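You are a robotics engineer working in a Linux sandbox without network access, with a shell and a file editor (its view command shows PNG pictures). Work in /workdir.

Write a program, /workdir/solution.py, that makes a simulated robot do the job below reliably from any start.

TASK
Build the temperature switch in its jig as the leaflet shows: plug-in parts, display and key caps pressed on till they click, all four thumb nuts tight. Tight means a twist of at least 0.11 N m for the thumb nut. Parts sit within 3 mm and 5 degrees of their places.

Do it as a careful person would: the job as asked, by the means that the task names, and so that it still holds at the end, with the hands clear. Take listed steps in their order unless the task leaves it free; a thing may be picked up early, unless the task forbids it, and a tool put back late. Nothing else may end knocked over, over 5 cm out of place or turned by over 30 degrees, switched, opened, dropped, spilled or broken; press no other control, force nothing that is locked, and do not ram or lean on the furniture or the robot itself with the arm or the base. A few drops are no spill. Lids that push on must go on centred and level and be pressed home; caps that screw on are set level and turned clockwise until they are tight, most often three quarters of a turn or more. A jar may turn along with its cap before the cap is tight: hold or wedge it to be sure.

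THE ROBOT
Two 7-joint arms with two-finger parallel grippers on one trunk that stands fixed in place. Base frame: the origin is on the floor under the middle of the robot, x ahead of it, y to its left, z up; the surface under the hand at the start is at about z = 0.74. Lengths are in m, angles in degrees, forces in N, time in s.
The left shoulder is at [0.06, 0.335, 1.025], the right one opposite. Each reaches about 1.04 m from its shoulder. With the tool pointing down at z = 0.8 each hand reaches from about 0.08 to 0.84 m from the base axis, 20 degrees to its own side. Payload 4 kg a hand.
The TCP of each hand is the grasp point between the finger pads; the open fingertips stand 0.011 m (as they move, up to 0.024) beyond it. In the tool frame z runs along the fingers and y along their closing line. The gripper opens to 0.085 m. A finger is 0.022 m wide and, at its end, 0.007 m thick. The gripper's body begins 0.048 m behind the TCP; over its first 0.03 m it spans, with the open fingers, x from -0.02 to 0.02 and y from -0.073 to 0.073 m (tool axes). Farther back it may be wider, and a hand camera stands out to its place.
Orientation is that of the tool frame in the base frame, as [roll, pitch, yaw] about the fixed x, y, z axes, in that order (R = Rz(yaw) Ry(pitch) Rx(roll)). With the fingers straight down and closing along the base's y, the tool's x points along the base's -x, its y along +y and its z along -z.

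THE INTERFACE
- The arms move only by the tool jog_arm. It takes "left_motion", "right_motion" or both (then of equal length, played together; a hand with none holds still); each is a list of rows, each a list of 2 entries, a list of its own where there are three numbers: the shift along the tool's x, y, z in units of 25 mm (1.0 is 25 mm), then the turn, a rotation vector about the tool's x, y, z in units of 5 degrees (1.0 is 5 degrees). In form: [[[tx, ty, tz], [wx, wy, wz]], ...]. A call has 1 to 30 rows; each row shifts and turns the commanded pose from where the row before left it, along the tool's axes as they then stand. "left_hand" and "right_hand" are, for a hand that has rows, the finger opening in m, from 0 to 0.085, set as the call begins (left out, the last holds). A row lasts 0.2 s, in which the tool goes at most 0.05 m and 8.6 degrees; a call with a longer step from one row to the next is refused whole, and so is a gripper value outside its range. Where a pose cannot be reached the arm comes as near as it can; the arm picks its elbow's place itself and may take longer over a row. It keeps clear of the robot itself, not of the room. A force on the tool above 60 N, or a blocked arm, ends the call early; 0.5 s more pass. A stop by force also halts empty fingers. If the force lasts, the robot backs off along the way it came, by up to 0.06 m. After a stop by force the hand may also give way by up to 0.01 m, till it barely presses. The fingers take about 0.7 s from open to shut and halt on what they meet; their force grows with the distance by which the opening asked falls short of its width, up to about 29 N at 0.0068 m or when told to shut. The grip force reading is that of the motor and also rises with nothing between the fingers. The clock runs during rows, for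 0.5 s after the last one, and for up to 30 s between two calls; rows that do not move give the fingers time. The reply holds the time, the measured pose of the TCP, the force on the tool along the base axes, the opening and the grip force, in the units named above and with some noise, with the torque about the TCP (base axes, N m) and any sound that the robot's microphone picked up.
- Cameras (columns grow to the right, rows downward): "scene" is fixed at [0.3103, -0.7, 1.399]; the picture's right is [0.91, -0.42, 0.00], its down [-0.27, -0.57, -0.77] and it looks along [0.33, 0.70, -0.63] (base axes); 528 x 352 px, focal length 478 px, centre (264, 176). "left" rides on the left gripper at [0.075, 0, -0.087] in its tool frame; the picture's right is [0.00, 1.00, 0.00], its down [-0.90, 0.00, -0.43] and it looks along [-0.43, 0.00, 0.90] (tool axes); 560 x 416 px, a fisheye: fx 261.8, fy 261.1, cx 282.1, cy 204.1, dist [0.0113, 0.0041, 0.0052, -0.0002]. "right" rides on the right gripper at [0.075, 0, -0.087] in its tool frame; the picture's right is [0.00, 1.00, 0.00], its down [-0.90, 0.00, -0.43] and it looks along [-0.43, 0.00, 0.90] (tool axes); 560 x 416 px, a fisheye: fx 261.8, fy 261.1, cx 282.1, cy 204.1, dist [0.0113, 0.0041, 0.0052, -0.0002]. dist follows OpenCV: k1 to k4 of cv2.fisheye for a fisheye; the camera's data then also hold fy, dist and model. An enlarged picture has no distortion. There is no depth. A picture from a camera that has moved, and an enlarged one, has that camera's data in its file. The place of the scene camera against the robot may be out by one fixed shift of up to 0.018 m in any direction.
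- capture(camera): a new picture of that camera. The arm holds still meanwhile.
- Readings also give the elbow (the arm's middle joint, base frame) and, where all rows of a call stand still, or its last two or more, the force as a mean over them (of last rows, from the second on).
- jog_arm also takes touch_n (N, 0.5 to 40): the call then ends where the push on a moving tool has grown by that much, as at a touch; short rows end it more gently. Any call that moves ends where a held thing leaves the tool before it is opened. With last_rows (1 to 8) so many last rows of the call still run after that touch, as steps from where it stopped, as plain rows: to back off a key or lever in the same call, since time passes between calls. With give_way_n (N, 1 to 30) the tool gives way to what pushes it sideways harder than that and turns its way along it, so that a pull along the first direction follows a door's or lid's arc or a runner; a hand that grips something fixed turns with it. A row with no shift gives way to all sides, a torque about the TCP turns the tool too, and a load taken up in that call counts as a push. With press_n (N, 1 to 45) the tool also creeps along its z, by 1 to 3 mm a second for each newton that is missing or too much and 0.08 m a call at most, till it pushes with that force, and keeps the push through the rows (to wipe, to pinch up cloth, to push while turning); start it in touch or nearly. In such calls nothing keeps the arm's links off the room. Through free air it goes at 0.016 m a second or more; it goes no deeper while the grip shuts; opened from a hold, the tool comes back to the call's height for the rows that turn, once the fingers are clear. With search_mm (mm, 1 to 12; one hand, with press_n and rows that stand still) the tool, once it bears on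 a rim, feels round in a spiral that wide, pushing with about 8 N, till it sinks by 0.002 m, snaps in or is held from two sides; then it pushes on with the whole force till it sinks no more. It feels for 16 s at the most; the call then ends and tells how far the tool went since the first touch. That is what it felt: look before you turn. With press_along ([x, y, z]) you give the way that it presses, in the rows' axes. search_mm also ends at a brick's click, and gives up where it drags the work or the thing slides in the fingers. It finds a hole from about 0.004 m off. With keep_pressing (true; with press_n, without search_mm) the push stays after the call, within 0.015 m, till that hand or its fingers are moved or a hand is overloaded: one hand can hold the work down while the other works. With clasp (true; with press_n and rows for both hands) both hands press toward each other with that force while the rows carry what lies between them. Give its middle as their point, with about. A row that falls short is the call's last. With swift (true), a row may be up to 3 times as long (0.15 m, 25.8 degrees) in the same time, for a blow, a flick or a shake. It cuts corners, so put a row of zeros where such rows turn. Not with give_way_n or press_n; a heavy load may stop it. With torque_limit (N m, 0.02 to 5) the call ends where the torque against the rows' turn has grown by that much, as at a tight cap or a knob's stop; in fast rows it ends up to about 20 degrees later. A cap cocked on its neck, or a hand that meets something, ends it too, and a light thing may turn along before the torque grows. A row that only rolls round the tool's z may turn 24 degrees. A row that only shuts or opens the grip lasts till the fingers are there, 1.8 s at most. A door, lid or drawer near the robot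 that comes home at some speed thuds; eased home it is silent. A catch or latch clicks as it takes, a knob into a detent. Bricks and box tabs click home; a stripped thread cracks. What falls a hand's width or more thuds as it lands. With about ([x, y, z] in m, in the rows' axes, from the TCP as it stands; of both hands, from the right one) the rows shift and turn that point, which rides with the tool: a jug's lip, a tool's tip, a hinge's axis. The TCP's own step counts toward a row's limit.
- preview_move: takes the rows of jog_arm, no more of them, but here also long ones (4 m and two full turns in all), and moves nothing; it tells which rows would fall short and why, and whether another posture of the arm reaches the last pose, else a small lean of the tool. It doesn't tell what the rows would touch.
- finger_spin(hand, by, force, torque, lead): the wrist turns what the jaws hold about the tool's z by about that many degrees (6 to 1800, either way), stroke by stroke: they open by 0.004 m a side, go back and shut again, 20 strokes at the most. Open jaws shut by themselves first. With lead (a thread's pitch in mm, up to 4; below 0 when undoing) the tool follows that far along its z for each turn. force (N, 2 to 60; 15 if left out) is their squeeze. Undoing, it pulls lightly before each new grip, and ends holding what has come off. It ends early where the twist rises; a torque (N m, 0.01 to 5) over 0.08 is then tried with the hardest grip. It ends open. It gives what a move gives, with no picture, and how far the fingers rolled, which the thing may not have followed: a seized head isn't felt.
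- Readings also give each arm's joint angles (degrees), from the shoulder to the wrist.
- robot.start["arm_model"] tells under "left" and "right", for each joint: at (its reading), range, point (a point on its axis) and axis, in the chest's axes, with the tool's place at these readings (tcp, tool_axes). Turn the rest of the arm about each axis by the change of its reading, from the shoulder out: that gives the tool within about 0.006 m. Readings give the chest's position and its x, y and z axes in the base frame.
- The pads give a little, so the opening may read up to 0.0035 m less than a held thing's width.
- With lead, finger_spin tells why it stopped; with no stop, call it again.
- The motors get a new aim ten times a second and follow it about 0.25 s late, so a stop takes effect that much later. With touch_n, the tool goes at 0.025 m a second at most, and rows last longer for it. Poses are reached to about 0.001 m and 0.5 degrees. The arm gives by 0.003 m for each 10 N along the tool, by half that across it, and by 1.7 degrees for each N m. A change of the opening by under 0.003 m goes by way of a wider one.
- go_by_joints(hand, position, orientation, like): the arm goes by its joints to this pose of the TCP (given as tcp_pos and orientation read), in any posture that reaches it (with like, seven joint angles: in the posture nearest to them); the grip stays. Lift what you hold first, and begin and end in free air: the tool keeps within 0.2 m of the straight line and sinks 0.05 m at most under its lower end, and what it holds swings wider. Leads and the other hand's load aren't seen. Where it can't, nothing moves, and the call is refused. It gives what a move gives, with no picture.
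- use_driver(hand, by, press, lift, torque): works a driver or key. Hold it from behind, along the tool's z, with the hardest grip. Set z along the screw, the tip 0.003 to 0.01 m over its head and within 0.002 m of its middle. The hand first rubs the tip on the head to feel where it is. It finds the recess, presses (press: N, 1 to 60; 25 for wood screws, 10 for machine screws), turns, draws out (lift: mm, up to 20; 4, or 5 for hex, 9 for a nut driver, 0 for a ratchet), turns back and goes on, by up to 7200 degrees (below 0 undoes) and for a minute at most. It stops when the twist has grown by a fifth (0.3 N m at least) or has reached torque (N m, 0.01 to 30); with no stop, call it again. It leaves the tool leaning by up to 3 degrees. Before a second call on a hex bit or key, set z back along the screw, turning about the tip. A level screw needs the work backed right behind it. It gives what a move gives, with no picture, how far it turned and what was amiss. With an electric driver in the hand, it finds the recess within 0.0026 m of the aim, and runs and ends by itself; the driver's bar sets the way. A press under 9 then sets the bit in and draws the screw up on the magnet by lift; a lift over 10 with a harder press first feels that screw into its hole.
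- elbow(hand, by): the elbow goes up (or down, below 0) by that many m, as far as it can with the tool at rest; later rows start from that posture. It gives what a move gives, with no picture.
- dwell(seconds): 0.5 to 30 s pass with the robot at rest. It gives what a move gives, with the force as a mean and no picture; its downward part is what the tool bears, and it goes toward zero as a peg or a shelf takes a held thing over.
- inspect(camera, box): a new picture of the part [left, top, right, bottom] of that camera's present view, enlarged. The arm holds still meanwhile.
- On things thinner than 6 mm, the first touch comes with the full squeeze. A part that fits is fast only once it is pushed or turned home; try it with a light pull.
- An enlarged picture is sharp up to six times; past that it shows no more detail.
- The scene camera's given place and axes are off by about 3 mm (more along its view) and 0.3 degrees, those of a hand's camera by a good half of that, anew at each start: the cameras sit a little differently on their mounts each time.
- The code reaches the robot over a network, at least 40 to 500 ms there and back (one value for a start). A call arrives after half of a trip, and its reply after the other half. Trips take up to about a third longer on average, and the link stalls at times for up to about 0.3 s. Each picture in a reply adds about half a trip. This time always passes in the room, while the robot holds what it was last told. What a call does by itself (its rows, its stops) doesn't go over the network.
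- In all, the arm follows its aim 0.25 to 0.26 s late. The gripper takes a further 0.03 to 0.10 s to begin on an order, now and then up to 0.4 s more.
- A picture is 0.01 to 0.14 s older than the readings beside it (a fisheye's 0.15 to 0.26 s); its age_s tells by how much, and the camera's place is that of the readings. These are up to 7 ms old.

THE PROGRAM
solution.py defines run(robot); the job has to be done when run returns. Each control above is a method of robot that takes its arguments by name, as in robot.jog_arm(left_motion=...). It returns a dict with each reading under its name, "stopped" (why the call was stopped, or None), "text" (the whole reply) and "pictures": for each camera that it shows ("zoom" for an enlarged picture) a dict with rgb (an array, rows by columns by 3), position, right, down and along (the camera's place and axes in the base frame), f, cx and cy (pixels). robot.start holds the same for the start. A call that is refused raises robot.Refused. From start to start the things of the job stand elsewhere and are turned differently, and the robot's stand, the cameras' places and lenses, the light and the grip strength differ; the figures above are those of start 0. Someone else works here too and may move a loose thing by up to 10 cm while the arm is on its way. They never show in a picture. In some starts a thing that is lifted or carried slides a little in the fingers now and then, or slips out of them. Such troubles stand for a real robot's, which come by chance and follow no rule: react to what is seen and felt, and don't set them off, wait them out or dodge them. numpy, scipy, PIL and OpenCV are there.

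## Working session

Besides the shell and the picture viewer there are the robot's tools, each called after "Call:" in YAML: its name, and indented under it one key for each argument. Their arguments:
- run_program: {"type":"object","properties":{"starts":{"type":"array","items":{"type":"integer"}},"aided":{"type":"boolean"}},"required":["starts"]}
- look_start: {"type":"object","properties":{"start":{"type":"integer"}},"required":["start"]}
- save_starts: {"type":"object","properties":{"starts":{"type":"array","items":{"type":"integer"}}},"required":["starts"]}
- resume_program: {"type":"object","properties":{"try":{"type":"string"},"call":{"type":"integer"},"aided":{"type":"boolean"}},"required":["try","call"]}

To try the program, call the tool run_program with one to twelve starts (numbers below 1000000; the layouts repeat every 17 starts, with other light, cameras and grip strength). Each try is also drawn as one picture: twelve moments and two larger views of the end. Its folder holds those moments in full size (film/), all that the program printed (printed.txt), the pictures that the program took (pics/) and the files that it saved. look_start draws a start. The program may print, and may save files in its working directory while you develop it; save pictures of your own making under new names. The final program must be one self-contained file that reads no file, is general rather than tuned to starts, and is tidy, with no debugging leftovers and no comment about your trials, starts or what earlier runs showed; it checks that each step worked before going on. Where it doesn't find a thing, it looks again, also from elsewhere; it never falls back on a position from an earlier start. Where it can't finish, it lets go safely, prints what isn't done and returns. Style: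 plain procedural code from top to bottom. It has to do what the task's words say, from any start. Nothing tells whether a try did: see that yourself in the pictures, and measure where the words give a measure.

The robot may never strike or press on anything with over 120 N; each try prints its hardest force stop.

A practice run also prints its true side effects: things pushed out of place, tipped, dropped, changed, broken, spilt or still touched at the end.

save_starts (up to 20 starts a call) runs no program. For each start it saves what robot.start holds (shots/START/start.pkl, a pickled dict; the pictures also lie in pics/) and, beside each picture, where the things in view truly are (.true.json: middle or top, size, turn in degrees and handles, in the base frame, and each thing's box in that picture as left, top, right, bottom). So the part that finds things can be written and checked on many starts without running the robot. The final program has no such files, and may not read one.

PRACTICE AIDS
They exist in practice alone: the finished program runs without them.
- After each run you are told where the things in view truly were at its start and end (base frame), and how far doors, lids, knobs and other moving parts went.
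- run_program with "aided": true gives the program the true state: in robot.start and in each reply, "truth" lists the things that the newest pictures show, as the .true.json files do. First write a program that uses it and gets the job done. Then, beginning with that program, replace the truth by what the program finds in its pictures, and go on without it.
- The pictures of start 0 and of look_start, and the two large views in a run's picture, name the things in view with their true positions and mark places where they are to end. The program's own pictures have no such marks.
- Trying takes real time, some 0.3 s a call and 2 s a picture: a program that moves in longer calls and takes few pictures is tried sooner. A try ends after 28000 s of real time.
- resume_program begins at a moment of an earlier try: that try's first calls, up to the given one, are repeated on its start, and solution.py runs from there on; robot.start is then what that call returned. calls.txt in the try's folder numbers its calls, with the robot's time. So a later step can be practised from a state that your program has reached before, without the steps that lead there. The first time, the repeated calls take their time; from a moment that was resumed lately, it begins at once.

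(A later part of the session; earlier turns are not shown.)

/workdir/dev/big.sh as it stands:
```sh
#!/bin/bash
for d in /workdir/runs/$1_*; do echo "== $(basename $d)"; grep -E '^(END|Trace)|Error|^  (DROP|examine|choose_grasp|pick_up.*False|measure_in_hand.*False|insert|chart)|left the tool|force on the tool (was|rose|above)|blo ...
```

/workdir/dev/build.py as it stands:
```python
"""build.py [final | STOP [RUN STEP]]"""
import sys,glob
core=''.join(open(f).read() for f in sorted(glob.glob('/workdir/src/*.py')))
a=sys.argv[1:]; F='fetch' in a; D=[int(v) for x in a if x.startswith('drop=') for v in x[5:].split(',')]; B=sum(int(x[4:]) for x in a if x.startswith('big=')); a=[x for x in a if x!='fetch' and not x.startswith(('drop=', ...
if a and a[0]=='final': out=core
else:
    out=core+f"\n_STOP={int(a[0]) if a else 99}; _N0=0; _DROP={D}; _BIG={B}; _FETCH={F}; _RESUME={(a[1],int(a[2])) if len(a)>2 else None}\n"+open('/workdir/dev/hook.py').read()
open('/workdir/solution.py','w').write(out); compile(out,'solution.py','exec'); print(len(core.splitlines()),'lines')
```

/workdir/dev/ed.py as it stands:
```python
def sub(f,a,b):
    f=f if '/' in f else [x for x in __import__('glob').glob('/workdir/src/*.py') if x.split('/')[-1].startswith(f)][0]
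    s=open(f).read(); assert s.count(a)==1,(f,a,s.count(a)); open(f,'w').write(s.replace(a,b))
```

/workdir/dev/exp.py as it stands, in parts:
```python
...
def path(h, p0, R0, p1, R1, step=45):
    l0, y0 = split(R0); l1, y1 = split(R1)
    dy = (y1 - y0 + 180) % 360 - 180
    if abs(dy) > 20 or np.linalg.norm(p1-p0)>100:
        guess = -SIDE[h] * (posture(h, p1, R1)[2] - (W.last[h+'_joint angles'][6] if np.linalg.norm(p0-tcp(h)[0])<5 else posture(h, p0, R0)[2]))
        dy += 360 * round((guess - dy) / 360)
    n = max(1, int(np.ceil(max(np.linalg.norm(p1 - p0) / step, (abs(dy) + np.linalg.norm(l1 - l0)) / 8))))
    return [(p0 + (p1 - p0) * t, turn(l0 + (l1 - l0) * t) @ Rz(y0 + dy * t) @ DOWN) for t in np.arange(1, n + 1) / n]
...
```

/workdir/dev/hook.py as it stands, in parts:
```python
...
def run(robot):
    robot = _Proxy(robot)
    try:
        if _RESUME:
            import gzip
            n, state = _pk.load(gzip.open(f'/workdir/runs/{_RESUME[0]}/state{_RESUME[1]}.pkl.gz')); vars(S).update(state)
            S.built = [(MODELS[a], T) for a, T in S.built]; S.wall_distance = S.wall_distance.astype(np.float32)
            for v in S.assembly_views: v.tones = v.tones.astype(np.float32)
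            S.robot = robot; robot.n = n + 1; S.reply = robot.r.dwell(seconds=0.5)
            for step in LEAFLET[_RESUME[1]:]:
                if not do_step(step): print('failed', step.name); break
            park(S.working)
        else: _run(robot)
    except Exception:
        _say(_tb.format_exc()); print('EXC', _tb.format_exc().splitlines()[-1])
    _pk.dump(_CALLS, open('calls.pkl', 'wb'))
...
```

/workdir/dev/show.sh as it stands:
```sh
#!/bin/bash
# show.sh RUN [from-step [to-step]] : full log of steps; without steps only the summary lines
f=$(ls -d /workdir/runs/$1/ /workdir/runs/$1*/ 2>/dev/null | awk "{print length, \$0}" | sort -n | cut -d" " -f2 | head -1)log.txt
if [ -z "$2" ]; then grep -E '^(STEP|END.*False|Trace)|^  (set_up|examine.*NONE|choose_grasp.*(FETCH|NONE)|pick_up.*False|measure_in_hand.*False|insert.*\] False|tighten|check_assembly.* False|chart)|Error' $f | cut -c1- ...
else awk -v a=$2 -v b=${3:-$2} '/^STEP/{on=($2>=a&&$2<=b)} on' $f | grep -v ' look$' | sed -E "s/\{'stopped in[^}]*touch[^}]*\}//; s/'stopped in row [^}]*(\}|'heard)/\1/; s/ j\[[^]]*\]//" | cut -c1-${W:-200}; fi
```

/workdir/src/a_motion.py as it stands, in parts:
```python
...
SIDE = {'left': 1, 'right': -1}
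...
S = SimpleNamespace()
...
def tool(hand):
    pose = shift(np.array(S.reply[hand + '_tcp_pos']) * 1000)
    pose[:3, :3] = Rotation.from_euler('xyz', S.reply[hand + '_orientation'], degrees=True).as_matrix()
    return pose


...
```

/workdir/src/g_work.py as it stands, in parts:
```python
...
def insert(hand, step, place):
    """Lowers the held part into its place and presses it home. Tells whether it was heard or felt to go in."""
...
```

```bash
cd /workdir; cp -r src dev/src_028; time python3 dev/t21.py 2>&1 | cut -c1-220; cat dev/ed.py
```

```text
027_start44 display board [635.28  -9.7  757.86] tilt 15.6 yaw -72.5 -> right 181 w28.7 gap37 [623.9   3.5 782.5] lean [  4.7 -14.9] yaw -72.5 rest None 0.1s
027_start44 display board [635.28  -9.7  757.86] tilt 15.6 yaw -72.5 -> left 305 w50.9 gap60 [639.2  -2.  779.5] lean [-20.    9.6] yaw 109.7 rest [0. 0. 1.] 0.1s
      spot [420.  -73.8 762.2] lean [-16.   0.] yaw 90.0 0 [0.24]
027_start44 display board [531.9  -97.2  759.66] tilt 179.3 yaw 89.1 -> right 88 w50.9 gap60 [ 530.7 -160.6  777.1] lean [45.  -1.3] yaw 89.4 rest [-0.87  0.    0.5 ] 0.1s
      spot [ 700.  -207.5  847.2] lean [75. -0.] yaw -90.0 0 [1.33]
027_start44 display board [506.9  -97.2  759.66] tilt 179.3 yaw 89.1 -> right 78 w50.9 gap60 [ 506.2 -128.   778. ] lean [32.  -1.1] yaw 89.3 rest [-0.87  0.    0.5 ] 0.1s
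      spot [ 700.  -192.   818.5] lean [88. -0.] yaw -90.0 0 [1.82]
027_start44 display board [ 694.39 -323.35  759.83] tilt 179.6 yaw 119.5 -> right 74 w50.9 gap60 [ 711.4 -353.7  776.8] lean [7.2 3.6] yaw 119.5 rest [-0.97  0.    0.26] 0.1s
      spot [ 700.  -186.1  836. ] lean [97. -0.] yaw -90.0 0 [2.05]
027_start44 display board [ 623.58 -114.19  774.33] tilt 65.0 yaw -90.6 -> right 56 w5.8 gap23 [ 628.9 -114.2  806. ] lean [ 0.1 11. ] yaw -90.6 rest [0.   0.5  0.87] 2.0s
      spot [600.  232.4 780.2] lean [60. -0.] yaw 180.0 0 [0.22]
027_start44 display board [ 623.58 -114.19  774.33] tilt 65.0 yaw -90.6 -> right 53 w5.8 gap15 [611.  -98.1 803.6] lean [ -0.3 -25. ] yaw -90.6 rest [ 0.   -0.5   0.87] 1.9s
      spot [552.3 224.1 780.2] lean [ 52. -30.] yaw -30.0 0 [0.55]
024_start46 cover [588.92  55.13 773.16] tilt 14.2 yaw -89.6 -> left 1 w59.0 gap67 [589.   44.6 814.6] lean [14.2  0.1] yaw 90.4 rest None 0.1s
024_start46 cover [588.92  55.13 773.16] tilt 14.2 yaw -89.6 -> left 1 w59.0 gap67 [588.8  65.6 814.6] lean [-14.2  -0.1] yaw 90.4 rest None 0.1s
024_start4 cover [404.68 -39.17 769.58] tilt 89.9 yaw 93.6 -> right 52 w41.0 gap50 [425.1 -37.9 800.7] lean [ 0.  -0.1] yaw -86.4 rest [0.   0.5  0.87] 0.4s
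      spot [ 680.9 -300.9  798.9] lean [-42.4 -42.4] yaw -135.0 0 [0.55]
024_start4 cover [444.68 -39.17 769.58] tilt 89.9 yaw 93.6 -> right 52 w41.0 gap50 [424.2 -40.5 800.7] lean [-0.   0.1] yaw -86.4 rest [ 0.   -0.5   0.87] 0.6s
      spot [587.  274.  798.9] lean [58.  15.5] yaw -165.0 0 [0.09]
024_start4 cover [430.   -39.17 781.  ] tilt 180.0 yaw 93.6 -> right 231 w59.0 gap68 [430.  -39.2 782.3] lean [ 0. -0.] yaw -86.4 rest [ 0.   -0.97 -0.26] 0.3s
      spot [600.  278.9 805.7] lean [75. -0.] yaw 180.0 15.5 [0.45]
024_start10 power board [590.67 -79.87 776.74] tilt 131.7 yaw 90.0 -> right 62 w6.5 gap31 [600.4 -79.9 806.8] lean [ 0.  16.7] yaw -90.0 rest [0.   0.5  0.87] 2.6s
      spot [566.2 216.1 780.2] lean [ 52. -30.] yaw -30.0 0 [0.57]
024_start10 power board [590.67 -79.87 776.74] tilt 131.7 yaw 90.0 -> left 49 w6.5 gap16 [568.9 -79.9 800. ] lean [ -0.  -41.7] yaw 90.0 rest [ 0.   -0.5   0.87] 2.6s
      spot [552.9 206.7 780.2] lean [-58.  -15.5] yaw -165.0 0 [0.48]
024_start10 power board [590.67 -79.87 776.74] tilt 48.0 yaw 90.0 -> left 49 w6.5 gap16 [569.9 -79.9 801. ] lean [ -0. -42.] yaw 90.0 rest [0.   0.5  0.87] 2.7s
      spot [ 392.9 -313.3  769.2] lean [-58.  -15.5] yaw 15.0 0 [0.56]
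024_start10 power board [590.67 -79.87 776.74] tilt 48.0 yaw 90.0 -> left 23 w23.9 gap32 [571.3 -90.9 794.1] lean [ -0. -48.] yaw 90.0 rest None 0.1s
024_start13 display board [644.9   32.16 753.97] tilt 6.6 yaw -88.7 -> left 412 w50.9 gap60 [641.1  96.7 774. ] lean [-45.   -6.2] yaw 88.6 rest [0. 0. 1.] 0.2s
      spot [416.7  62.4 761.8] lean [-43.5  11.6] yaw 75.0 1.7 [1.17]
024_start13 display board [644.9   32.16 753.97] tilt 6.6 yaw -88.7 -> left 15 w28.7 gap37 [647.8  32.2 779.4] lean [-0.1  6.6] yaw 91.3 rest None 0.1s
024_start49 display board [421.2  59.2 739.9] tilt 0.0 yaw -88.7 -> right 9 w28.7 gap37 [421.2  59.2 765.5] lean [ 0. -0.] yaw -88.7 rest None 0.1s
def sub(f,a,b):
    f=f if '/' in f else [x for x in __import__('glob').glob('/workdir/src/*.py') if x.split('/')[-1].startswith(f)][0]
    s=open(f).read(); assert s.count(a)==1,(f,a,s.count(a)); open(f,'w').write(s.replace(a,b))
real	0m29.820s
user	0m28.898s
sys	0m0.634s
```

```bash
cd /workdir; python3 - <<'E'
import sys; sys.path.insert(0,'dev')
from ed import sub
sub('f_',"""                for (rest, cost), drop in zip(rests, drops):
                    if drop < (14 if part.large else 5):
                        cost += 45 + 3 * max(0, 7 - hold) + 0.6 * max(0, 13 - hold) + 2.5 * drop + abs(pitch) / 8 + abs(roll) / 3 + abs(aside) / 4
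""","""                for (rest, cost), drop in zip(rests, drops):
                    if drop < (14 if part.large else 5):
                        cost += 45 + 3 * max(0, 7 - hold) + 0.6 * max(0, 13 - hold) + 2.5 * drop + abs(pitch) / 8 + abs(roll) / 3 + abs(aside) / 4
                        cost += 100 * max(0, 0.5 + rest[2, :3] @ gripping[:3, 2])
""")
E
python3 dev/t21.py 2>&1 | cut -c1-220 | sed -n 3,12p; W=150 dev/show.sh 028_start44 9 | tail -50
```

```text
      spot [420.  -73.8 762.2] lean [-16.   0.] yaw 90.0 0 [0.24]
027_start44 display board [531.9  -97.2  759.66] tilt 179.3 yaw 89.1 -> right 91 w50.9 gap60 [ 530.7 -160.6  777.1] lean [45.  -1.3] yaw 89.4 rest [-0.97  0.    0.26] 0.1s
      spot [588.8 207.2 863.5] lean [58.  15.5] yaw -75.0 0 [1.03]
027_start44 display board [506.9  -97.2  759.66] tilt 179.3 yaw 89.1 -> right 84 w50.9 gap60 [ 506.  -138.   777.1] lean [45.  -1.3] yaw -90.6 rest [-0.97  0.    0.26] 0.1s
      spot [587.3 212.8 841.7] lean [58.  15.5] yaw 105.0 0 [0.76]
027_start44 display board [ 694.39 -323.35  759.83] tilt 179.6 yaw 119.5 -> right 82 w50.9 gap60 [ 685.4 -307.6  777.2] lean [-39.  -22.4] yaw -60.7 rest [0.97 0.   0.26] 0.1s
      spot [585.8 218.5 819.8] lean [58.  15.5] yaw -75.0 0 [1.04]
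027_start44 display board [ 623.58 -114.19  774.33] tilt 65.0 yaw -90.6 -> right 56 w5.8 gap23 [ 628.9 -114.2  806. ] lean [ 0.1 11. ] yaw -90.6 rest [0.   0.5  0.87] 2.6s
      spot [600.  232.4 780.2] lean [60. -0.] yaw 180.0 0 [0.22]
027_start44 display board [ 623.58 -114.19  774.33] tilt 65.0 yaw -90.6 -> right 53 w5.8 gap15 [611.  -98.1 803.6] lean [ -0.3 -25. ] yaw -90.6 rest [ 0.   -0.5   0.87] 2.3s
    #426 t1075 r r8 {'touch_n': 4} [ 533.3 -103.7  783.8] lean [16.  -0.8] yaw 89.5 F[-1.2, -0.4, 2.1] w59.8  stopped in row 7 (right hand): TOUCH
  pick_up [0.0s] False share 0.66 
    #427 t1078 r r8  [ 532.1 -118.7  841.9] lean [16.  -0.7] yaw 89.5 F[0.5, 0.1, 0.1] w59.8  
    #428 t1085 r r30 {'right_hand': 85.0} [ 604.1 -181.4  862.5] lean [0.2 0.1] yaw -90.0 F[-0.1, 0.6, -0.7] w85.1  
    #430 t1088 r r9 {'right_hand': 85.0} [502.1 -90.9 863.1] lean [0.2 0.1] yaw -90.0 F[-0.5, 0.0, 0.4] w85.1  
  identify [2.8s] ['display board'] 2v at [533.13 -96.26 758.87] -> display board 0.85 [533.19 -96.25 759.56] tilt 179.9 yaw 89.4
  examine [2.9s] display board -> display board [533.19 -96.25 759.56] tilt 179.9 yaw 89.4 TRUE [('display board', [-0.2, 0.2, -2.8], -91.0, 180)]
  choose_grasp [0.0s] left cost 625.8 FETCH up [ 0.  0. -1.] gap 60 w 50.9 [533.23 -96.24 779.08] lean [-0.   0.1] yaw 89.4
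    #432 t1095 r r15  [ 431.5 -401.2 1019.8] lean [0.1 0.2] yaw -90.0 F[0.0, 0.3, -0.3] w85.1  
    #433 t1099 l r15 {'left_hand': 59.9} [531.4 -96.5 840.9] lean [0.1 0.1] yaw 89.5 F[0.5, 0.0, -0.4] w59.7  
    #434 t1103 l r9 {'touch_n': 5} [531.8 -96.7 802.9] lean [0.  0.1] yaw 89.5 F[0.6, -0.4, 0.0] w59.7  
    #436 t1106 l r8 {'touch_n': 4} [533.  -96.6 782.3] lean [-0. -0.] yaw 89.5 F[-1.0, 0.3, 0.5] w59.7  stopped in row 8 (left hand): TOUCH
    #437 t1108 l r3 {'left_hand': 0.0} [533.  -96.8 783.6] lean [ 0.1 -0. ] yaw 89.5 F[0.0, 0.1, 4.2] w0.1  
    #438 t1110 l r2 {'left_hand': 59.9} [532.4 -96.1 781.8] lean [ 0.1 -0. ] yaw 89.6 F[-1.7, 0.8, -0.8] w59.9  
  pick_up [0.0s] False share 0.78 
    #439 t1112 l r8  [532.8 -96.9 842.5] lean [-0.  -0.1] yaw 89.5 F[0.4, 0.2, -0.8] w59.9  
    #440 t1117 l r19  [ 430.8  399.  1022.2] lean [ 0.  -0.1] yaw 90.0 F[-0.2, -0.1, 0.4] w59.9  
    #441 t1121 r r14 {'right_hand': 85.0} [ 603.3 -181.6  862.9] lean [0.  0.3] yaw -90.0 F[-1.3, 0.4, 0.1] w85.1  
    #443 t1124 r r9 {'right_hand': 85.0} [502.7 -92.  863.6] lean [0.1 0.3] yaw -90.0 F[0.4, -0.7, 0.3] w85.1  
  identify [2.7s] ['display board'] 2v at [533.19 -96.25 758.76] -> display board 0.84 [511.28 -94.66 759.51] tilt 179.6 yaw 89.8
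  examine [2.7s] display board -> display board [511.28 -94.66 759.51] tilt 179.6 yaw 89.8 TRUE [('display board', [-0.3, 0.7, -2.7], -90.0, 180)]
  choose_grasp [0.0s] right cost 361.0 FETCH up [ 0.  0. -1.] gap 60 w 50.9 [511.17 -94.61 778.97] lean [-0.2 -0.3] yaw -90.2
    #445 t1129 r r4 {'right_hand': 59.9} [512.2 -95.4 841.9] lean [ 0.  -0.4] yaw -89.9 F[0.1, -0.1, 0.7] w60.1  
    #446 t1132 r r9 {'touch_n': 5} [511.5 -94.7 803. ] lean [ 0.  -0.4] yaw -89.9 F[0.5, -0.1, 0.4] w60.1  
    #448 t1135 r r8 {'touch_n': 4} [510.7 -95.  778.6] lean [-0.1 -0.3] yaw -90.4 F[0.3, -0.2, -1.1] w60.1  
    #449 t1137 r r3 {'right_hand': 0.0} [511.2 -95.1 779. ] lean [-0.1 -0.3] yaw -90.4 F[0.0, 0.5, 0.2] w50.9  
    #450 t1139 r r4  [512.  -94.1 784.3] lean [-0.1 -0.3] yaw -90.4 F[-0.2, 0.3, -0.2] w50.9  
  pick_up [0.0s] True share 0.89 [ 0.34  0.   19.01] tilt 0.0 yaw 0.0
  choose_spot [0.9s] [ 699.83 -319.7   771.41] lean [ 0. -0.] yaw 120.0 rise 0.0
    #451 t1146 r r26  [ 699.7 -320.4  842. ] lean [-0.1  0.3] yaw 119.8 F[-0.6, -1.0, 0.4] w50.9  
    #452 t1149 r r9 {'touch_n': 5} [ 699.5 -320.   790.5] lean [-0.1  0.3] yaw 119.8 F[0.2, 0.3, 0.6] w0.1  stopped in row 9 (right hand): the held th
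    #453 t1151 r r2 {'right_hand': 8.1} [ 699.5 -319.9  790.4] lean [-0.1  0.3] yaw 119.8 F[0.3, -0.1, 0.2] w7.9  
    #454 t1153 r r7  [ 699.7 -319.9  842.5] lean [-0.1  0.3] yaw 119.8 F[0.1, -0.5, 0.8] w7.9  
    #455 t1159 r r25 {'right_hand': 85.0} [ 759.8 -405.2  861.7] lean [-0.1 -0.1] yaw -90.1 F[-0.5, 0.5, -0.5] w85.5  
    #457 t1162 r r9 {'right_hand': 85.0} [ 670.3 -314.   861.7] lean [-0.1  0. ] yaw -90.1 F[0.7, -0.4, 0.0] w85.5  
  identify [2.8s] ['display board'] 2v at [ 699.56 -320.32  770.69] -> display board 0.92 [ 694.39 -323.35  759.83] tilt 179.6 yaw 119.5
  examine [2.8s] display board -> display board [ 694.39 -323.35  759.83] tilt 179.6 yaw 119.5 TRUE [('display board', [-0.4, 0.3, -3.0], 120.0, 180)]
  choose_grasp [0.0s] right cost 359.2 FETCH up [ 0.  0. -1.] gap 60 w 50.9 [ 694.28 -323.43  779.39] lean [ 0.2 -0.3] yaw 119.5
    #459 t1171 r r22 {'right_hand': 59.9} [ 694.3 -324.   842.3] lean [ 0.2 -0.6] yaw 119.7 F[0.0, -0.2, 0.2] w60.0  
    #460 t1174 r r9 {'touch_n': 5} [ 693.8 -323.4  803.4] lean [ 0.2 -0.6] yaw 119.8 F[0.2, -0.1, -0.8] w60.0  
    #462 t1177 r r8 {'touch_n': 4} [ 693.6 -322.9  779.1] lean [ 0.5 -0.1] yaw 119.7 F[-0.1, -0.3, 0.0] w60.0  
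    #463 t1179 r r3 {'right_hand': 0.0} [ 693.7 -323.   779.5] lean [ 0.5 -0.1] yaw 119.7 F[0.8, 0.7, -0.1] w50.8  
    #464 t1180 r r4  [ 694.1 -323.1  785.5] lean [ 0.5 -0.1] yaw 119.7 F[0.3, 0.4, -0.2] w50.8  
  pick_up [0.0s] True share 0.75 [ 0.91  0.   19.33] tilt 0.0 yaw 180.0
  choose_spot [0.9s] [ 699.54 -319.21  771.73] lean [ 0. -0.] yaw 120.0 rise 0.0
    #465 t1182 r r8  [ 693.5 -323.1  785. ] lean [ 0.5 -0.1] yaw 119.7 F[-0.5, -0.2, 0.4] w0.1  stopped in row 1 (right hand): the held thing left the
    #466 t1184 r r2 {'right_hand': 8.1} [ 693.7 -323.1  786.1] lean [ 0.6 -0.2] yaw 119.7 F[-0.1, -0.7, -0.2] w7.8  
    #467 t1186 r r8  [ 693.8 -324.   842.7] lean [ 0.6 -0.2] yaw 119.7 F[-0.1, -0.1, 0.7] w7.8  
END 9 display board False
    #468 t1192 r r26  [ 430.3 -399.8 1019.8] lean [-0.1 -0.2] yaw -90.1 F[0.3, 0.4, 0.5] w7.8  
```

```bash
cd /workdir; W=150 dev/show.sh 028_start44 9 | grep -n -E '#3(5[5-9]|6[0-9]|7[0-2]) |DROP|examine' | cut -c1-170 | sed -n 1,40p; sed -n 360,368p runs/028_start44/calls.txt | cut -c1-120; W=130 dev/show.sh 027_start44 9 | grep -E '#(29[0-9]|30[0-5]) |DROP|examine' | head -20
```

```text
6:  examine [1.0s] display board -> display board [664.28  79.74 760.1 ] tilt 0.0 yaw -89.8 TRUE [('display board', [-0.3, 0.3, 4.1], -90.0, 0)]
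17:  DROP display board [ 9.01 19.64]
27:  examine [110.6s] display board -> display board [577.21 -65.56 781.28] tilt 40.8 yaw -120.8 TRUE [('display board', [-2.7, 0.5, 3.1], -121.0, 41)]
38:  DROP display board [7.34 6.98]
44:  examine [33.6s] display board -> display board [584.23 -72.64 785.7 ] tilt 24.5 yaw -106.8 TRUE [('display board', [-1.9, -0.3, 4.6], -107.0, 24)]
57:  DROP display board [-8.85 18.53]
64:  examine [12.4s] display board -> display board [600.4  -66.49 784.31] tilt 23.3 yaw -61.1 TRUE [('display board', [1.3, -0.4, 5.0], -61.0, 24)]
75:  DROP display board [-5.3  -4.21]
81:  examine [14.0s] display board -> display board [585.08 -85.37 802.43] tilt 0.0 yaw -90.1 TRUE [('display board', [-0.1, 0.4, 4.8], -90.0, 0)]
85:    #355 t880 r r3 {'touch_n': 4} [585.3 -85.1 821.1] lean [0.1 0.2] yaw -90.3 F[-0.3, 0.3, -0.2] w59.0  
86:    #356 t881 r r3 {'right_hand': 0.0} [584.8 -85.2 820.8] lean [-0.3 -0.1] yaw -89.8 F[0.5, 0.3, 0.1] w50.7  
87:    #357 t885 r r12 {'touch_n': 12} [584.5 -86.4 867.4] lean [-0.3 -0.1] yaw -89.8 F[0.6, 1.0, -0.2] w50.7  
89:    #358 t886 r r3  [569.7 -95.7 841.5] lean [ 0.  -0.3] yaw -89.8 F[-0.3, -0.4, -0.8] w50.7  
90:    #359 t888 r r2 {'right_hand': 57.7} [570.  -95.6 842.1] lean [ 0.  -0.3] yaw -89.8 F[-0.2, -0.2, 0.4] w57.6  
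91:    #360 t889 r r2 {'right_hand': 0.0} [570.  -95.6 842. ] lean [ 0.  -0.3] yaw -89.8 F[-0.5, -1.0, 0.6] w0.0  
92:  DROP display board [-19.82 -15.34]
93:    #361 t891 r r2 {'right_hand': 8.0} [570.  -95.6 842. ] lean [ 0.  -0.3] yaw -89.8 F[-0.1, 0.4, -0.6] w7.8  
94:    #362 t892 r r4  [571.5 -95.9 873.9] lean [ 0.  -0.3] yaw -89.8 F[1.2, 0.7, 0.4] w7.8  
95:    #363 t895 r r9 {'right_hand': 85.0} [ 639.7 -180.4  862.2] lean [-0.1 -0.3] yaw -89.8 F[0.2, -0.6, 0.5] w85.3  
96:    #365 t898 r r9 {'right_hand': 85.0} [540.1 -89.3 863.7] lean [ 0.3 -0. ] yaw -90.2 F[-1.1, 0.3, -0.6] w85.3  
98:  examine [35.0s] display board -> display board [531.9  -97.2  759.66] tilt 179.3 yaw 89.1 TRUE [('display board', [0.1, 0.2, -2.9], -91.0, 180)]
100:    #367 t931 r r4 {'right_hand': 59.9} [531.3 -96.8 842.1] lean [ 0.3 -0.7] yaw -90.7 F[-0.1, 0.0, 0.0] w60.4  
101:    #368 t934 r r9 {'touch_n': 5} [531.9 -98.3 803.7] lean [ 0.3 -0.7] yaw -90.7 F[0.5, -0.2, 0.7] w60.4  
102:    #370 t937 r r8 {'touch_n': 4} [532.8 -97.9 781.4] lean [ 0.3 -0.9] yaw -90.8 F[-0.3, -0.4, 3.4] w60.8  
103:    #371 t939 r r3 {'touch_n': 4} [532.9 -97.8 781.1] lean [ 0.3 -1.1] yaw -90.8 F[0.2, -1.4, 4.7] w60.8  
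104:    #372 t940 r r3 {'touch_n': 4} [532.1 -97.6 781.1] lean [ 0.3 -1.3] yaw -90.8 F[0.0, -0.5, 5.3] w60.8  
112:  examine [3.3s] display board -> display board [535.41 -96.14 759.65] tilt 179.9 yaw 90.0 TRUE [('display board', [-0.4, 0.1, -2.8], -90.0, 180)]
126:  examine [3.3s] display board -> display board [535.85 -96.12 759.58] tilt 179.8 yaw 90.0 TRUE [('display board', [0.2, 0.1, -2.8], -90.0, 180)]
139:  examine [3.3s] display board -> display board [533.05 -96.22 759.6 ] tilt 179.5 yaw 89.5 TRUE [('display board', [-0.1, 0.2, -2.8], -91.0, 180)]
149:  examine [3.2s] display board -> display board [533.09 -96.28 759.8 ] tilt 179.7 yaw -90.6 TRUE [('display board', [-0.1, 0.3, -3.0], -91.0, 180)]
159:  examine [3.1s] display board -> display board [533.12 -96.26 759.67] tilt 179.5 yaw 89.5 TRUE [('display board', [-0.1, 0.3, -2.9], -91.0, 180)]
169:  examine [2.9s] display board -> display board [533.19 -96.25 759.56] tilt 179.9 yaw 89.4 TRUE [('display board', [-0.2, 0.2, -2.8], -91.0, 180)]
183:  examine [2.7s] display board -> display board [511.28 -94.66 759.51] tilt 179.6 yaw 89.8 TRUE [('display board', [-0.3, 0.7, -2.7], -90.0, 180)]
199:  examine [2.8s] display board -> display board [ 694.39 -323.35  759.83] tilt 179.6 yaw 119.5 TRUE [('display board', [-0.4, 0.3, -3.0], 120.0, 180)]
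360 889.3 s jog_arm
361 890.8 s jog_arm
362 892.5 s jog_arm
363 895.2 s jog_arm
364 895.5 s inspect
365 898.4 s jog_arm
366 898.8 s inspect
367 930.6 s jog_arm
368 934.0 s jog_arm
  examine [1.2s] display board -> display board [664.27  79.73 760.09] tilt 0.0 yaw -89.8 TRUE [('display board', [-0.3, 0.3, 4.1]
    #290 t626 l r9  [623.5  -8.8 842.1] lean [ 0.  -0.1] yaw 90.2 F[0.5, 0.9, 0.4] w50.8  
    #291 t628 l r2 {'left_hand': 57.8} [623.4  -8.8 842.5] lean [ 0.  -0.1] yaw 90.2 F[-1.0, 0.7, 0.0] w57.4  
    #292 t630 l r2 {'left_hand': 0.0} [623.3  -8.8 842.4] lean [ 0.  -0.1] yaw 90.2 F[0.5, -0.2, 0.2] w0.0  
  DROP display board [32.41 70.8 ]
    #293 t631 l r2 {'left_hand': 8.0} [623.3  -8.8 842.4] lean [ 0.  -0.1] yaw 90.2 F[1.1, -0.2, -0.7] w8.1  
    #294 t633 l r4  [623.2  -8.8 873.9] lean [ 0.  -0.1] yaw 90.2 F[0.6, -0.5, -0.6] w8.1  
    #295 t636 l r9 {'left_hand': 85.0} [690.8  76.6 861.6] lean [-0.1 -0.1] yaw 90.0 F[-0.4, -0.7, 0.4] w85.2  
    #297 t639 l r9 {'left_hand': 85.0} [592.7 -14.2 862.1] lean [-0.1 -0.1] yaw 90.0 F[0.8, 0.6, 0.1] w85.2  
  examine [13.3s] display board -> display board [635.28  -9.7  757.86] tilt 15.6 yaw -72.5 TRUE [('display board', [1.5, 0.6, 3.4
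    #299 t658 l r18  [ 430.1  402.  1021.1] lean [-0.1 -0.2] yaw 90.0 F[0.4, -0.1, -0.8] w85.2  
```

```bash
cd /workdir; python3 - <<'E'
import sys; sys.path.insert(0,'dev')
from ed import sub
sub('/workdir/dev/hook.py',"S.reply = robot.r.dwell(seconds=0.5)\n","""S.reply = robot.r.dwell(seconds=0.5)
            if any(abs(S.aim[h] - tool(h)).max() > 5 for h in SIDE):
                S.aim = {h: tool(h) for h in SIDE}; S.working = min(SIDE, key=lambda h: tool(h)[2, 3]); S.blobs = [b for b in S.blobs if b.area < 3000]
""")
E
ls runs/028_start44 | head -20; python3 dev/build.py 10 028_start44 9
```

```text
calls.pkl
calls.txt
film
film.png
log.txt
pics
printed.txt
solution.py
state9.pkl.gz
1435 lines
```

Call:
resume_program:
  try: "028_start44"
  call: 363
  aided: true

```text
start 44: the program ran to its end; ended at 1099 s after 83 calls; force stops 0; side effects: none; picture: runs/029_start44/film.png
truly, at the start (base frame, m): power board middle [0.58, 0.08, 0.763], turned -90.0 degrees; board pillar middle [0.706, -0.311, 0.762], turned 65.0 degrees; board pillar middle [0.647, -0.126, 0.762], turned -32.0 degrees; board pillar middle [0.547, 0.0, 0.762], turned -18.0 degrees; board pillar middle [0.616, -0.4, 0.762], turned 119.0 degrees; display board middle [0.664, 0.08, 0.765], turned -90.0 degrees; case cover middle [0.755, 0.08, 0.771], turned -90.0 degrees; plug-in relay middle [0.662, 0.276, 0.759], turned 141.0 degrees; blade fuse middle [0.51, 0.107, 0.76], turned -135.0 degrees; buzzer middle [0.683, 0.19, 0.758], turned -177.0 degrees; output connector middle [0.517, -0.013, 0.759], turned 97.0 degrees; display module middle [0.765, -0.249, 0.757], turned 33.0 degrees; key cap middle [0.667, -0.063, 0.757], turned 160.0 degrees;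 key cap middle [0.569, -0.29, 0.757], turned 165.0 degrees; key cap middle [0.575, -0.26, 0.757], turned 152.0 degrees; key cap middle [0.504, -0.23, 0.757], turned -5.0 degrees
truly, at the end (base frame, m): power board middle [0.59, -0.079, 0.765], turned -91.0 degrees; board pillar middle [0.61, -0.028, 0.775], turned 86.0 degrees; board pillar middle [0.61, -0.132, 0.775], turned -79.0 degrees; board pillar middle [0.569, -0.027, 0.775], turned -17.0 degrees; board pillar middle [0.569, -0.132, 0.775], turned -178.0 degrees; display board middle [0.59, -0.08, 0.79], turned -90.0 degrees; case cover middle [0.755, 0.08, 0.771], turned -90.0 degrees; display module middle [0.765, -0.249, 0.757], turned 33.0 degrees; key cap middle [0.667, -0.063, 0.757], turned 160.0 degrees; key cap middle [0.569, -0.29, 0.757], turned 165.0 degrees; key cap middle [0.575, -0.26, 0.757], turned 152.0 degrees; key cap middle [0.504, -0.23, 0.757], turned -5.0 degrees; thumb nut middle [0.707, -0.429, 0.756], turned -18.0 degrees; thumb nut middle [0.808, -0.404, 0.747], turned -90.0 degrees; thumb nut middle [0.625, -0.344, 0.756], turned -130.0 degrees; thumb nut middle [0.633, -0.222, 0.756], turned -132.0 degrees
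failed green cap
```

```bash
cd /workdir; dev/big.sh 029; W=170 dev/show.sh 029_start44 9 | sed -n 8,75p
```

```text
== 029_start44
 chart
 ex [532.04 -97.13 759.61] tilt 179.8 yaw -90.9 T [-0.0, 0.1, -2.8], -91.0, 180)]
 g right cost 92.5 FETCH up [0.97 0. 0.26] gap 60 w 50.9 [ 531.16 -160.48 776.89] lean [45. -0.5] yaw 89.
 #305 t957 r r30 [581.5 99.8 928.2] lean [55.4 12.7] yaw -114.3 F[0.2, 0.7, -0.4] w0.0 j[62.4, 74.6] stop
 ex [562.07 125.26 762.41] tilt 167.3 yaw 35.5 T [-0.2, -0.1, -3.6], 35.0, 168)]
 g right cost 86.7 FETCH up [-0.97 0. 0.26] gap 60 w 50.9 [542.99 116.91 781.59] lean [ 18.2 -42.5] yaw 4
 ex [586.81 215.9 750.8 ] tilt 0.0 yaw 103.4 T [0.2, 0.1, 4.4], 103.0, 0)]
 g left cost 12.4 direct gap 37 w 28.7 [586.81 215.9 776.36] lean [-0. 0.] yaw 103.4
 #338 t1044 l r4 [586.9 215.4 782.7] lean [ 0.4 -0.1] yaw 103.3 F[-0.6, 0.8, 0.6] w0.0 j[46.6, 61.6] stop
 pick_up False share 0.8 [ 0.23 0. 25.42] tilt 180.0 yaw 180.0
 ex [586.58 216.14 750.8 ] tilt 0.0 yaw 103.5 T [0.4, -0.1, 4.4], 103.0, 0)]
 g left cost 20.3 direct gap 37 w 28.7 [584.72 223.92 776.36] lean [ 0. -0.] yaw 103.5
 insert True clicked False err [-0.44 0.35 -0.03]
END 9 display board True
    #293 t920 l r8  [ 428.8  399.1 1021.6] lean [-0.  -0.1] yaw 89.7 F[-0.1, 0.2, 0.0] w85.3  
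    #294 t924 r r14 {'right_hand': 85.0} [ 602.4 -180.6  864.7] lean [0.1 0.1] yaw -89.9 F[0.0, -1.6, -0.7] w85.3  
    #296 t928 r r9 {'right_hand': 85.0} [502.9 -91.9 863.9] lean [0.1 0.1] yaw -89.9 F[-0.6, 0.0, -0.6] w85.3  
  identify [2.8s] ['display board'] 2v at [532.67 -96.63 759.8 ] -> display board 0.79 [532.04 -97.13 759.61] tilt 179.8 yaw -90.9
  examine [2.9s] display board -> display board [532.04 -97.13 759.61] tilt 179.8 yaw -90.9 TRUE [('display board', [-0.0, 0.1, -2.8], -91.0, 180)]
  choose_grasp [0.1s] right cost 92.5 FETCH up [0.97 0.   0.26] gap 60 w 50.9 [ 531.16 -160.48  776.89] lean [45.  -0.5] yaw 89.1
    #298 t938 r r30 {'right_hand': 59.9} [ 529.8 -201.2  840.8] lean [44.9 -0.6] yaw 89.1 F[0.1, 0.2, 0.9] w60.3  
    #299 t939 r r1 {'right_hand': 59.9} [ 529.8 -201.   840.8] lean [44.9 -0.5] yaw 89.2 F[0.6, -0.5, 0.8] w60.3  
    #300 t943 r r11 {'touch_n': 5} [ 530.5 -177.5  794.8] lean [45.2 -0.4] yaw 89.1 F[0.4, 0.3, -0.1] w60.3  
    #302 t946 r r8 {'touch_n': 4} [ 531.2 -160.2  776. ] lean [45.3 -0.3] yaw 89.1 F[0.0, 0.0, -0.1] w60.3  
    #303 t948 r r3 {'right_hand': 0.0} [ 531.  -160.4  776.4] lean [45.2 -0.3] yaw 89.0 F[0.2, -0.2, -0.4] w50.9  
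    #304 t950 r r4  [ 531.  -160.3  781.3] lean [45.2 -0.2] yaw 89.1 F[0.5, -0.6, 0.7] w50.9  
  pick_up [0.0s] True share 0.46 [-32.74   0.    56.31] tilt 45.0 yaw 0.0
  choose_spot [0.9s] [588.58 207.96 863.23] lean [58.  15.5] yaw -75.0 rise 0.0
    #305 t957 r r30  [581.5  99.8 928.2] lean [55.4 12.7] yaw -114.3 F[0.2, 0.7, -0.4] w0.0  stopped in row 30 (right hand): the held thing left the tool
    #306 t959 r r2 {'right_hand': 8.0} [581.6  98.7 928.4] lean [54.9 12.4] yaw -114.8 F[0.0, -0.7, 0.8] w7.8  
    #307 t961 r r4  [587.3  72.2 947.1] lean [54.9 12.3] yaw -114.9 F[0.6, -0.7, 0.5] w7.8  
    #308 t965 r r15  [ 427.8 -399.3 1021.3] lean [-0.2  0. ] yaw -90.1 F[-1.4, 0.3, 0.0] w7.8  
    #309 t968 l r13 {'left_hand': 85.0} [623.5 211.  862.3] lean [0. 0.] yaw 89.6 F[0.7, 0.3, 0.6] w85.3  
    #311 t972 l r9 {'left_hand': 85.0} [521.8 122.6 865.1] lean [0. 0.] yaw 89.6 F[0.7, -0.4, 0.8] w85.3  
  identify [2.8s] ['display board'] 2v at [555.   128.18 770.8 ] -> display board 0.66 [562.07 125.26 762.41] tilt 167.3 yaw 35.5
  examine [2.8s] display board -> display board [562.07 125.26 762.41] tilt 167.3 yaw 35.5 TRUE [('display board', [-0.2, -0.1, -3.6], 35.0, 168)]
  choose_grasp [0.1s] right cost 86.7 FETCH up [-0.97  0.    0.26] gap 60 w 50.9 [542.99 116.91 781.59] lean [ 18.2 -42.5] yaw 40.8
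    #313 t979 l r14  [ 430.2  398.5 1020.8] lean [ 0.1 -0. ] yaw 90.0 F[-0.1, -0.1, 0.6] w85.3  
    #314 t985 r r25 {'right_hand': 59.9} [506.3 101.9 842.2] lean [ 18.3 -42.5] yaw 40.9 F[0.1, -0.3, 0.7] w60.4  
    #315 t988 r r10 {'touch_n': 5} [527.3 108.9 798.2] lean [ 18.3 -42.5] yaw 40.9 F[0.3, -0.3, 0.1] w60.4  
    #317 t991 r r8 {'touch_n': 4} [543.2 117.  782.5] lean [ 18.2 -42.5] yaw 40.8 F[0.5, 0.7, 0.2] w60.4  
    #318 t993 r r3 {'right_hand': 0.0} [543.3 117.  782.3] lean [ 18.3 -42.5] yaw 40.9 F[0.3, -0.2, 1.0] w50.9  
    #319 t995 r r4  [543.3 116.8 788.1] lean [ 18.2 -42.5] yaw 40.8 F[0.1, 0.4, -0.5] w50.9  
  pick_up [0.0s] True share 0.72 [ 0.04  0.   28.7 ] tilt 45.0 yaw 180.0
  choose_spot [0.9s] [586.64 215.23 821.04] lean [58.  15.5] yaw -75.0 rise 0.0
    #320 t1003 r r30  [592.7 190.2 886.9] lean [58.1 15.4] yaw -75.1 F[-0.7, 0.3, 0.3] w50.9  
    #321 t1004 r r1  [592.8 190.2 887. ] lean [58.  15.4] yaw -75.0 F[-0.2, -0.2, -0.1] w50.9  
    #322 t1008 r r9 {'touch_n': 5} [588.  215.5 835.3] lean [58.  15.4] yaw -75.1 F[-0.3, 0.0, 0.0] w50.9  
    #323 t1011 r r14 {'touch_n': 2} [587.6 215.2 822.2] lean [58.1 15.4] yaw -75.1 F[0.2, 0.8, 0.2] w50.9  stopped in row 11 (right hand): TOUCH
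    #324 t1012 r r2 {'right_hand': 58.9} [587.6 215.2 822.1] lean [58.  15.4] yaw -75.1 F[-0.6, -1.1, -0.1] w59.0  
    #325 t1014 r r7  [594.3 186.5 840.9] lean [58.  15.4] yaw -75.1 F[0.2, -0.2, -0.6] w59.0  
    #326 t1020 r r22  [ 428.1 -399.9 1021.9] lean [-0.3 -0.2] yaw -89.9 F[0.2, -0.8, -0.1] w59.0  
    #327 t1023 l r13 {'left_hand': 85.0} [652.2 323.5 862.4] lean [ 0.2 -0. ] yaw 90.0 F[0.7, 0.3, 0.3] w85.3  
    #329 t1027 l r9 {'left_hand': 85.0} [552.  234.6 862.2] lean [0.2 0.1] yaw 90.0 F[0.1, 0.0, -0.1] w85.3  
  identify [0.7s] ['display board'] 2v at [581.   240.01 770.8 ] -> display board 0.82 [586.98 215.79 751.37] tilt 0.2 yaw 103.5
  examine [0.8s] display board -> display board [586.81 215.9  750.8 ] tilt 0.0 yaw 103.4 TRUE [('display board', [0.2, 0.1, 4.4], 103.0, 0)]
  choose_grasp [0.1s] left cost 12.4 direct gap 37 w 28.7 [586.81 215.9  776.36] lean [-0.  0.] yaw 103.4
    #331 t1030 l r5 {'left_hand': 36.7} [587.2 215.6 842.7] lean [-0.2 -0. ] yaw 103.3 F[-1.1, -0.6, -1.1] w36.9  
    #332 t1034 l r10 {'touch_n': 5} [586.3 216.  800.9] lean [-0.2 -0. ] yaw 103.3 F[1.0, 0.4, -0.1] w36.9  
    #334 t1037 l r8 {'touch_n': 4} [585.5 216.1 776.3] lean [-0.2  0.1] yaw 103.3 F[-0.9, -0.5, 0.6] w36.9  
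    #335 t1038 l r3 {'touch_n': 4} [586.3 216.7 776.6] lean [0.1 0.3] yaw 103.8 F[0.0, 0.2, -0.3] w36.9  
    #336 t1040 l r3 {'touch_n': 4} [586.7 215.9 776.4] lean [ 0.4 -0.1] yaw 103.3 F[0.8, 0.9, 0.0] w36.9  
    #337 t1041 l r3 {'left_hand': 0.0} [586.7 215.9 776.4] lean [ 0.4 -0.1] yaw 103.3 F[-0.4, -0.5, -0.7] w28.4  
    #338 t1044 l r4  [586.9 215.4 782.7] lean [ 0.4 -0.1] yaw 103.3 F[-0.6, 0.8, 0.6] w0.0  stopped in row 4 (left hand): the held thing left the tool
  pick_up [0.1s] False share 0.8 [ 0.23  0.   25.42] tilt 180.0 yaw 180.0
    #339 t1045 l r2 {'left_hand': 6.0} [586.9 215.4 782.6] lean [ 0.4 -0.1] yaw 103.3 F[0.0, -0.8, -0.5] w6.1  
    #340 t1048 l r8  [586.  214.5 841.9] lean [ 0.4 -0.1] yaw 103.3 F[-0.1, -0.6, 0.6] w6.1  
    #341 t1050 l r9 {'left_hand': 85.0} [657.1 301.6 862.8] lean [0.1 0. ] yaw 90.1 F[0.4, 0.1, -0.1] w85.2  
    #343 t1054 l r9 {'left_hand': 85.0} [558.  211.6 863.1] lean [0.1 0. ] yaw 90.1 F[1.0, -0.4, 0.2] w85.2  
  identify [0.8s] ['display board'] 2v at [586.81 215.9  751.6 ] -> display board 0.86 [586.55 216.15 750.66] tilt 0.2 yaw 103.5
  examine [0.8s] display board -> display board [586.58 216.14 750.8 ] tilt 0.0 yaw 103.5 TRUE [('display board', [0.4, -0.1, 4.4], 103.0, 0)]
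  choose_grasp [0.2s] left cost 20.3 direct gap 37 w 28.7 [584.72 223.92 776.36] lean [ 0. -0.] yaw 103.5
    #345 t1057 l r5 {'left_hand': 36.7} [585.  224.6 840.9] lean [0.1 0.2] yaw 103.5 F[0.9, -0.1, -0.1] w36.8  
    #346 t1060 l r10 {'touch_n': 5} [583.9 223.5 800.1] lean [0.1 0.2] yaw 103.5 F[-0.5, -0.6, 0.2] w36.8  
    #348 t1064 l r8 {'touch_n': 4} [584.5 223.5 776.4] lean [-0.3 -0.1] yaw 103.5 F[-0.4, 0.2, 0.1] w36.8  
    #349 t1065 l r3 {'left_hand': 0.0} [584.5 223.6 776.5] lean [-0.3 -0.1] yaw 103.5 F[-0.4, 0.5, -0.1] w28.4  
    #350 t1067 l r4  [584.5 224.6 782.2] lean [-0.3 -0.1] yaw 103.5 F[1.0, -0.8, 0.1] w28.4  
  pick_up [0.0s] True share 0.78 [ 7.49  0.   25.75] tilt 180.0 yaw 180.0
    #351 t1074 l r30  [589.8 -87.5 842.5] lean [-0.  -0.3] yaw -90.2 F[0.2, -0.6, -0.1] w28.4  
  measure_in_hand [0.3s] True [ 7.24  0.22 25.76] tilt 179.7 yaw 179.8 agree 0.71 TRUE [('display board', [-0.2, 0.3, 4.5], -90.0, 0)]
    #353 t1077 l r7 {'touch_n': 4} [590.3 -87.6 830.6] lean [ 0.4 -0. ] yaw -90.1 F[-1.0, 0.3, -0.6] w28.4  
    #354 t1080 l r10 {'touch_n': 4} [590.  -87.3 811.1] lean [ 0.3 -0. ] yaw -90.1 F[0.0, -0.5, 0.6] w28.4  stopped in row 10 (left hand): TOUCH
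```

```bash
cd /workdir; grep '^STEP 15' runs/023_start44/log.txt; python3 dev/build.py big=7 16 023_start44 15
```

```text
STEP 15 cover call 442 t 952.0
1435 lines
```

Call:
resume_program:
  try: "023_start44"
  call: 442
  aided: true

```text
start 44: the program ran to its end; ended at 1184 s after 94 calls; force stops 0; side effects: none; picture: runs/030_start44/film.png
truly, at the start (base frame, m): power board middle [0.58, 0.08, 0.763], turned -90.0 degrees; board pillar middle [0.706, -0.311, 0.762], turned 65.0 degrees; board pillar middle [0.647, -0.126, 0.762], turned -32.0 degrees; board pillar middle [0.547, 0.0, 0.762], turned -18.0 degrees; board pillar middle [0.616, -0.4, 0.762], turned 119.0 degrees; display board middle [0.664, 0.08, 0.765], turned -90.0 degrees; case cover middle [0.755, 0.08, 0.771], turned -90.0 degrees; plug-in relay middle [0.662, 0.276, 0.759], turned 141.0 degrees; blade fuse middle [0.51, 0.107, 0.76], turned -135.0 degrees; buzzer middle [0.683, 0.19, 0.758], turned -177.0 degrees; output connector middle [0.517, -0.013, 0.759], turned 97.0 degrees; display module middle [0.765, -0.249, 0.757], turned 33.0 degrees; key cap middle [0.667, -0.063, 0.757], turned 160.0 degrees; key cap middle [0.569, -0.29, 0.757], turned 165.0 degrees; key cap middle [0.575, -0.26, 0.757], turned 152.0 degrees; key cap middle [0.504, -0.23, 0.757], turned -5.0 degrees
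truly, at the end (base frame, m): board pillar middle [0.57, -0.028, 0.775], turned 22.0 degrees; display board middle [0.59, -0.08, 0.79], turned -90.0 degrees; case cover middle [0.59, -0.08, 0.777], turned -90.0 degrees; display module middle [0.59, -0.08, 0.793], turned 90.0 degrees; key cap middle [0.601, -0.046, 0.797], turned 154.0 degrees; key cap middle [0.578, -0.046, 0.797], turned 107.0 degrees; key cap middle [0.601, -0.114, 0.797], turned 65.0 degrees; key cap middle [0.578, -0.114, 0.797], turned -14.0 degrees; thumb nut middle [0.707, -0.429, 0.756], turned -18.0 degrees; thumb nut middle [0.808, -0.404, 0.747], turned -90.0 degrees; thumb nut middle [0.625, -0.344, 0.756], turned -130.0 degrees; thumb nut middle [0.633, -0.222, 0.756], turned -132.0 degrees; yellow duster middle [0.366, 0.421, 0.76], its own corners [[0.454, 0.47, 0.749], [0.287, 0.515, 0.746], [0.275, 0.354, 0.745], [0.456, 0.36, 0.745]], 32% lying open; cloth basket middle [0.365, 0.495, 0.765], turned -90.0 degrees; green wiping cloth middle [0.367, 0.576, 0.76], its own corners [[0.344, 0.651, 0.75], [0.274, 0.506, 0.745], [0.456, 0.507, 0.754], [0.435, 0.651, 0.782]], 30% lying open; grey work sock middle [0.691, 0.451, 0.743], its own corners (two of the hem, then the upper outer ends) [[0.875, 0.399, 0.746], [0.691, 0.54, 0.741], [0.489, 0.443, 0.742], [0.527, 0.372, 0.745]], the middle of its top edge [0.713, 0.439, 0.742], 100% lying open
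failed nut
```

```bash
cd /workdir; W=125 dev/big.sh 030
```

```text
== 030_start44
 ex [755.04 80.04 750.8 ] tilt 0.0 yaw -89.9 T [-0.0, -0.0, -0.3], -90.0, 0)]
 g left cost 49.9 FETCH up [0. 0. 1.] gap 73 w 59.0 [752. 83.04 792.72] lean [-7.9 -8. ] yaw 90.7
 ex [400.07 -79.24 739.8 ] tilt 0.0 yaw -90.0 T [-0.1, 0.2, -0.3], -90.0, 0)]
 g right cost 0.6 direct gap 67 w 59.0 [400.07 -79.24 782.59] lean [ 0. -0.] yaw -90.0
 DROP cover [-145.26 1.03]
 ex [444.46 -80.07 739.8 ] tilt 0.0 yaw -90.0 T [-0.5, 0.1, -0.3], -90.0, 0)]
 g right cost 0.7 direct gap 67 w 59.0 [444.46 -80.07 782.59] lean [-0. -0.] yaw -90.0
 DROP cover [-105.65 -0.09]
 ex [479.19 -80.13 749.22] tilt 18.2 yaw -90.0 T [0.2, 0.1, 0.3], -90.0, 18)]
 g left cost 3.5 direct gap 67 w 59.0 [465.8 -80.08 789.86] lean [ -0.1 -18.2] yaw 90.1
 DROP cover [-2.08 14.43]
 ex [590.65 -65.38 772.4 ] tilt 13.8 yaw -89.3 T [0.3, 0.5, 0.7], -89.0, 14)]
 g right cost 0.8 direct gap 67 w 59.0 [590.78 -55.15 813.95] lean [-13.8 0.2] yaw -89.4
 DROP cover [-5.69 0.54]
 ex [590.18 -80.23 756.66] tilt 0.0 yaw -89.7 T [-0.2, 0.2, -12.2], -90.0, 0), ('display board', [-0.2, 0.2, 12.8], -90.0, 0)
END 15 cover True
```

```bash
cd /workdir; W=140 dev/show.sh 024_start4 15 | grep -E 'STEP|DROP|examine|choose_grasp|right_hand.: 85|left_hand.: 85' | head -14; ls runs/024_start4 | head -30 | tr '\n' ' '
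```

```text
STEP 15 cover call 621 t 1415.0
    #623 t1424 l r15 {'left_hand': 85.0} [761.6 250.8 861.2] lean [0.2 0.2] yaw 90.2 F[-0.6, -0.5, -0.2] w85.3  
    #625 t1427 l r9 {'left_hand': 85.0} [729.5 128.9 860.5] lean [0.2 0.2] yaw 90.2 F[-0.4, 0.0, 0.7] w85.3  
  examine [2.5s] cover -> cover [755.07 130.62 750.8 ] tilt 0.0 yaw -90.2 TRUE [('case cover', [-0.1, -0.6, -0.3], -90.0, 0)]
  choose_grasp [0.2s] left cost 49.2 FETCH up [0. 0. 1.] gap 73 [752.46 130.62 789.93] lean [-0. -8.] yaw 89.8
    #641 t1465 l r10 {'left_hand': 85.0} [469.1  63.9 864.1] lean [0. 0.] yaw 89.8 F[-0.2, 0.2, -0.2] w85.3  
    #643 t1468 l r9 {'left_hand': 85.0} [371.8 -25.7 866.1] lean [0. 0.] yaw 89.8 F[-0.1, -0.9, 0.0] w85.3  
  examine [2.3s] cover -> cover [400.7 -19.3 739.8] tilt 0.0 yaw -89.6 TRUE [('case cover', [-0.7, 0.3, -0.3], -90.0, 0)]
  choose_grasp [0.0s] left cost 0.5 direct gap 67 [400.7  -19.3  782.59] lean [ 0. -0.] yaw 90.4
  DROP cover [-6.87 -3.54] first 10
    #657 t1495 l r9 {'left_hand': 85.0} [652.3  51.5 862.4] lean [-0.2 -0.1] yaw 90.1 F[0.5, -0.1, 0.1] w85.0  
    #659 t1498 l r9 {'left_hand': 85.0} [549.4 -38.1 863.5] lean [-0.2 -0.1] yaw 90.1 F[-0.3, 0.4, 0.7] w85.0  
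    #661 t1520 l r10 {'left_hand': 85.0} [501.5  94.4 863.1] lean [ 0. -0.] yaw 90.0 F[0.4, -0.1, -0.2] w85.0  
    #663 t1523 l r11 {'left_hand': 85.0} [664.2 -35.7 862.3] lean [ 0. -0.] yaw 90.0 F[0.1, -0.7, -0.1] w85.0  
calls.pkl calls.txt film film.png log.txt pics printed.txt solution.py state0.pkl.gz state1.pkl.gz state10.pkl.gz state11.pkl.gz state12.pkl.gz state13.pkl.gz state14.pkl.gz state15.pkl.gz state2.pkl.gz state3.pkl.gz state4.pkl.gz state5.pkl.gz state6.pkl.gz state7.pkl.gz state8.pkl.gz state9.pkl.gz 
```

```bash
cd /workdir; python3 dev/build.py big=3 16 024_start4 15
```

```text
1435 lines
```

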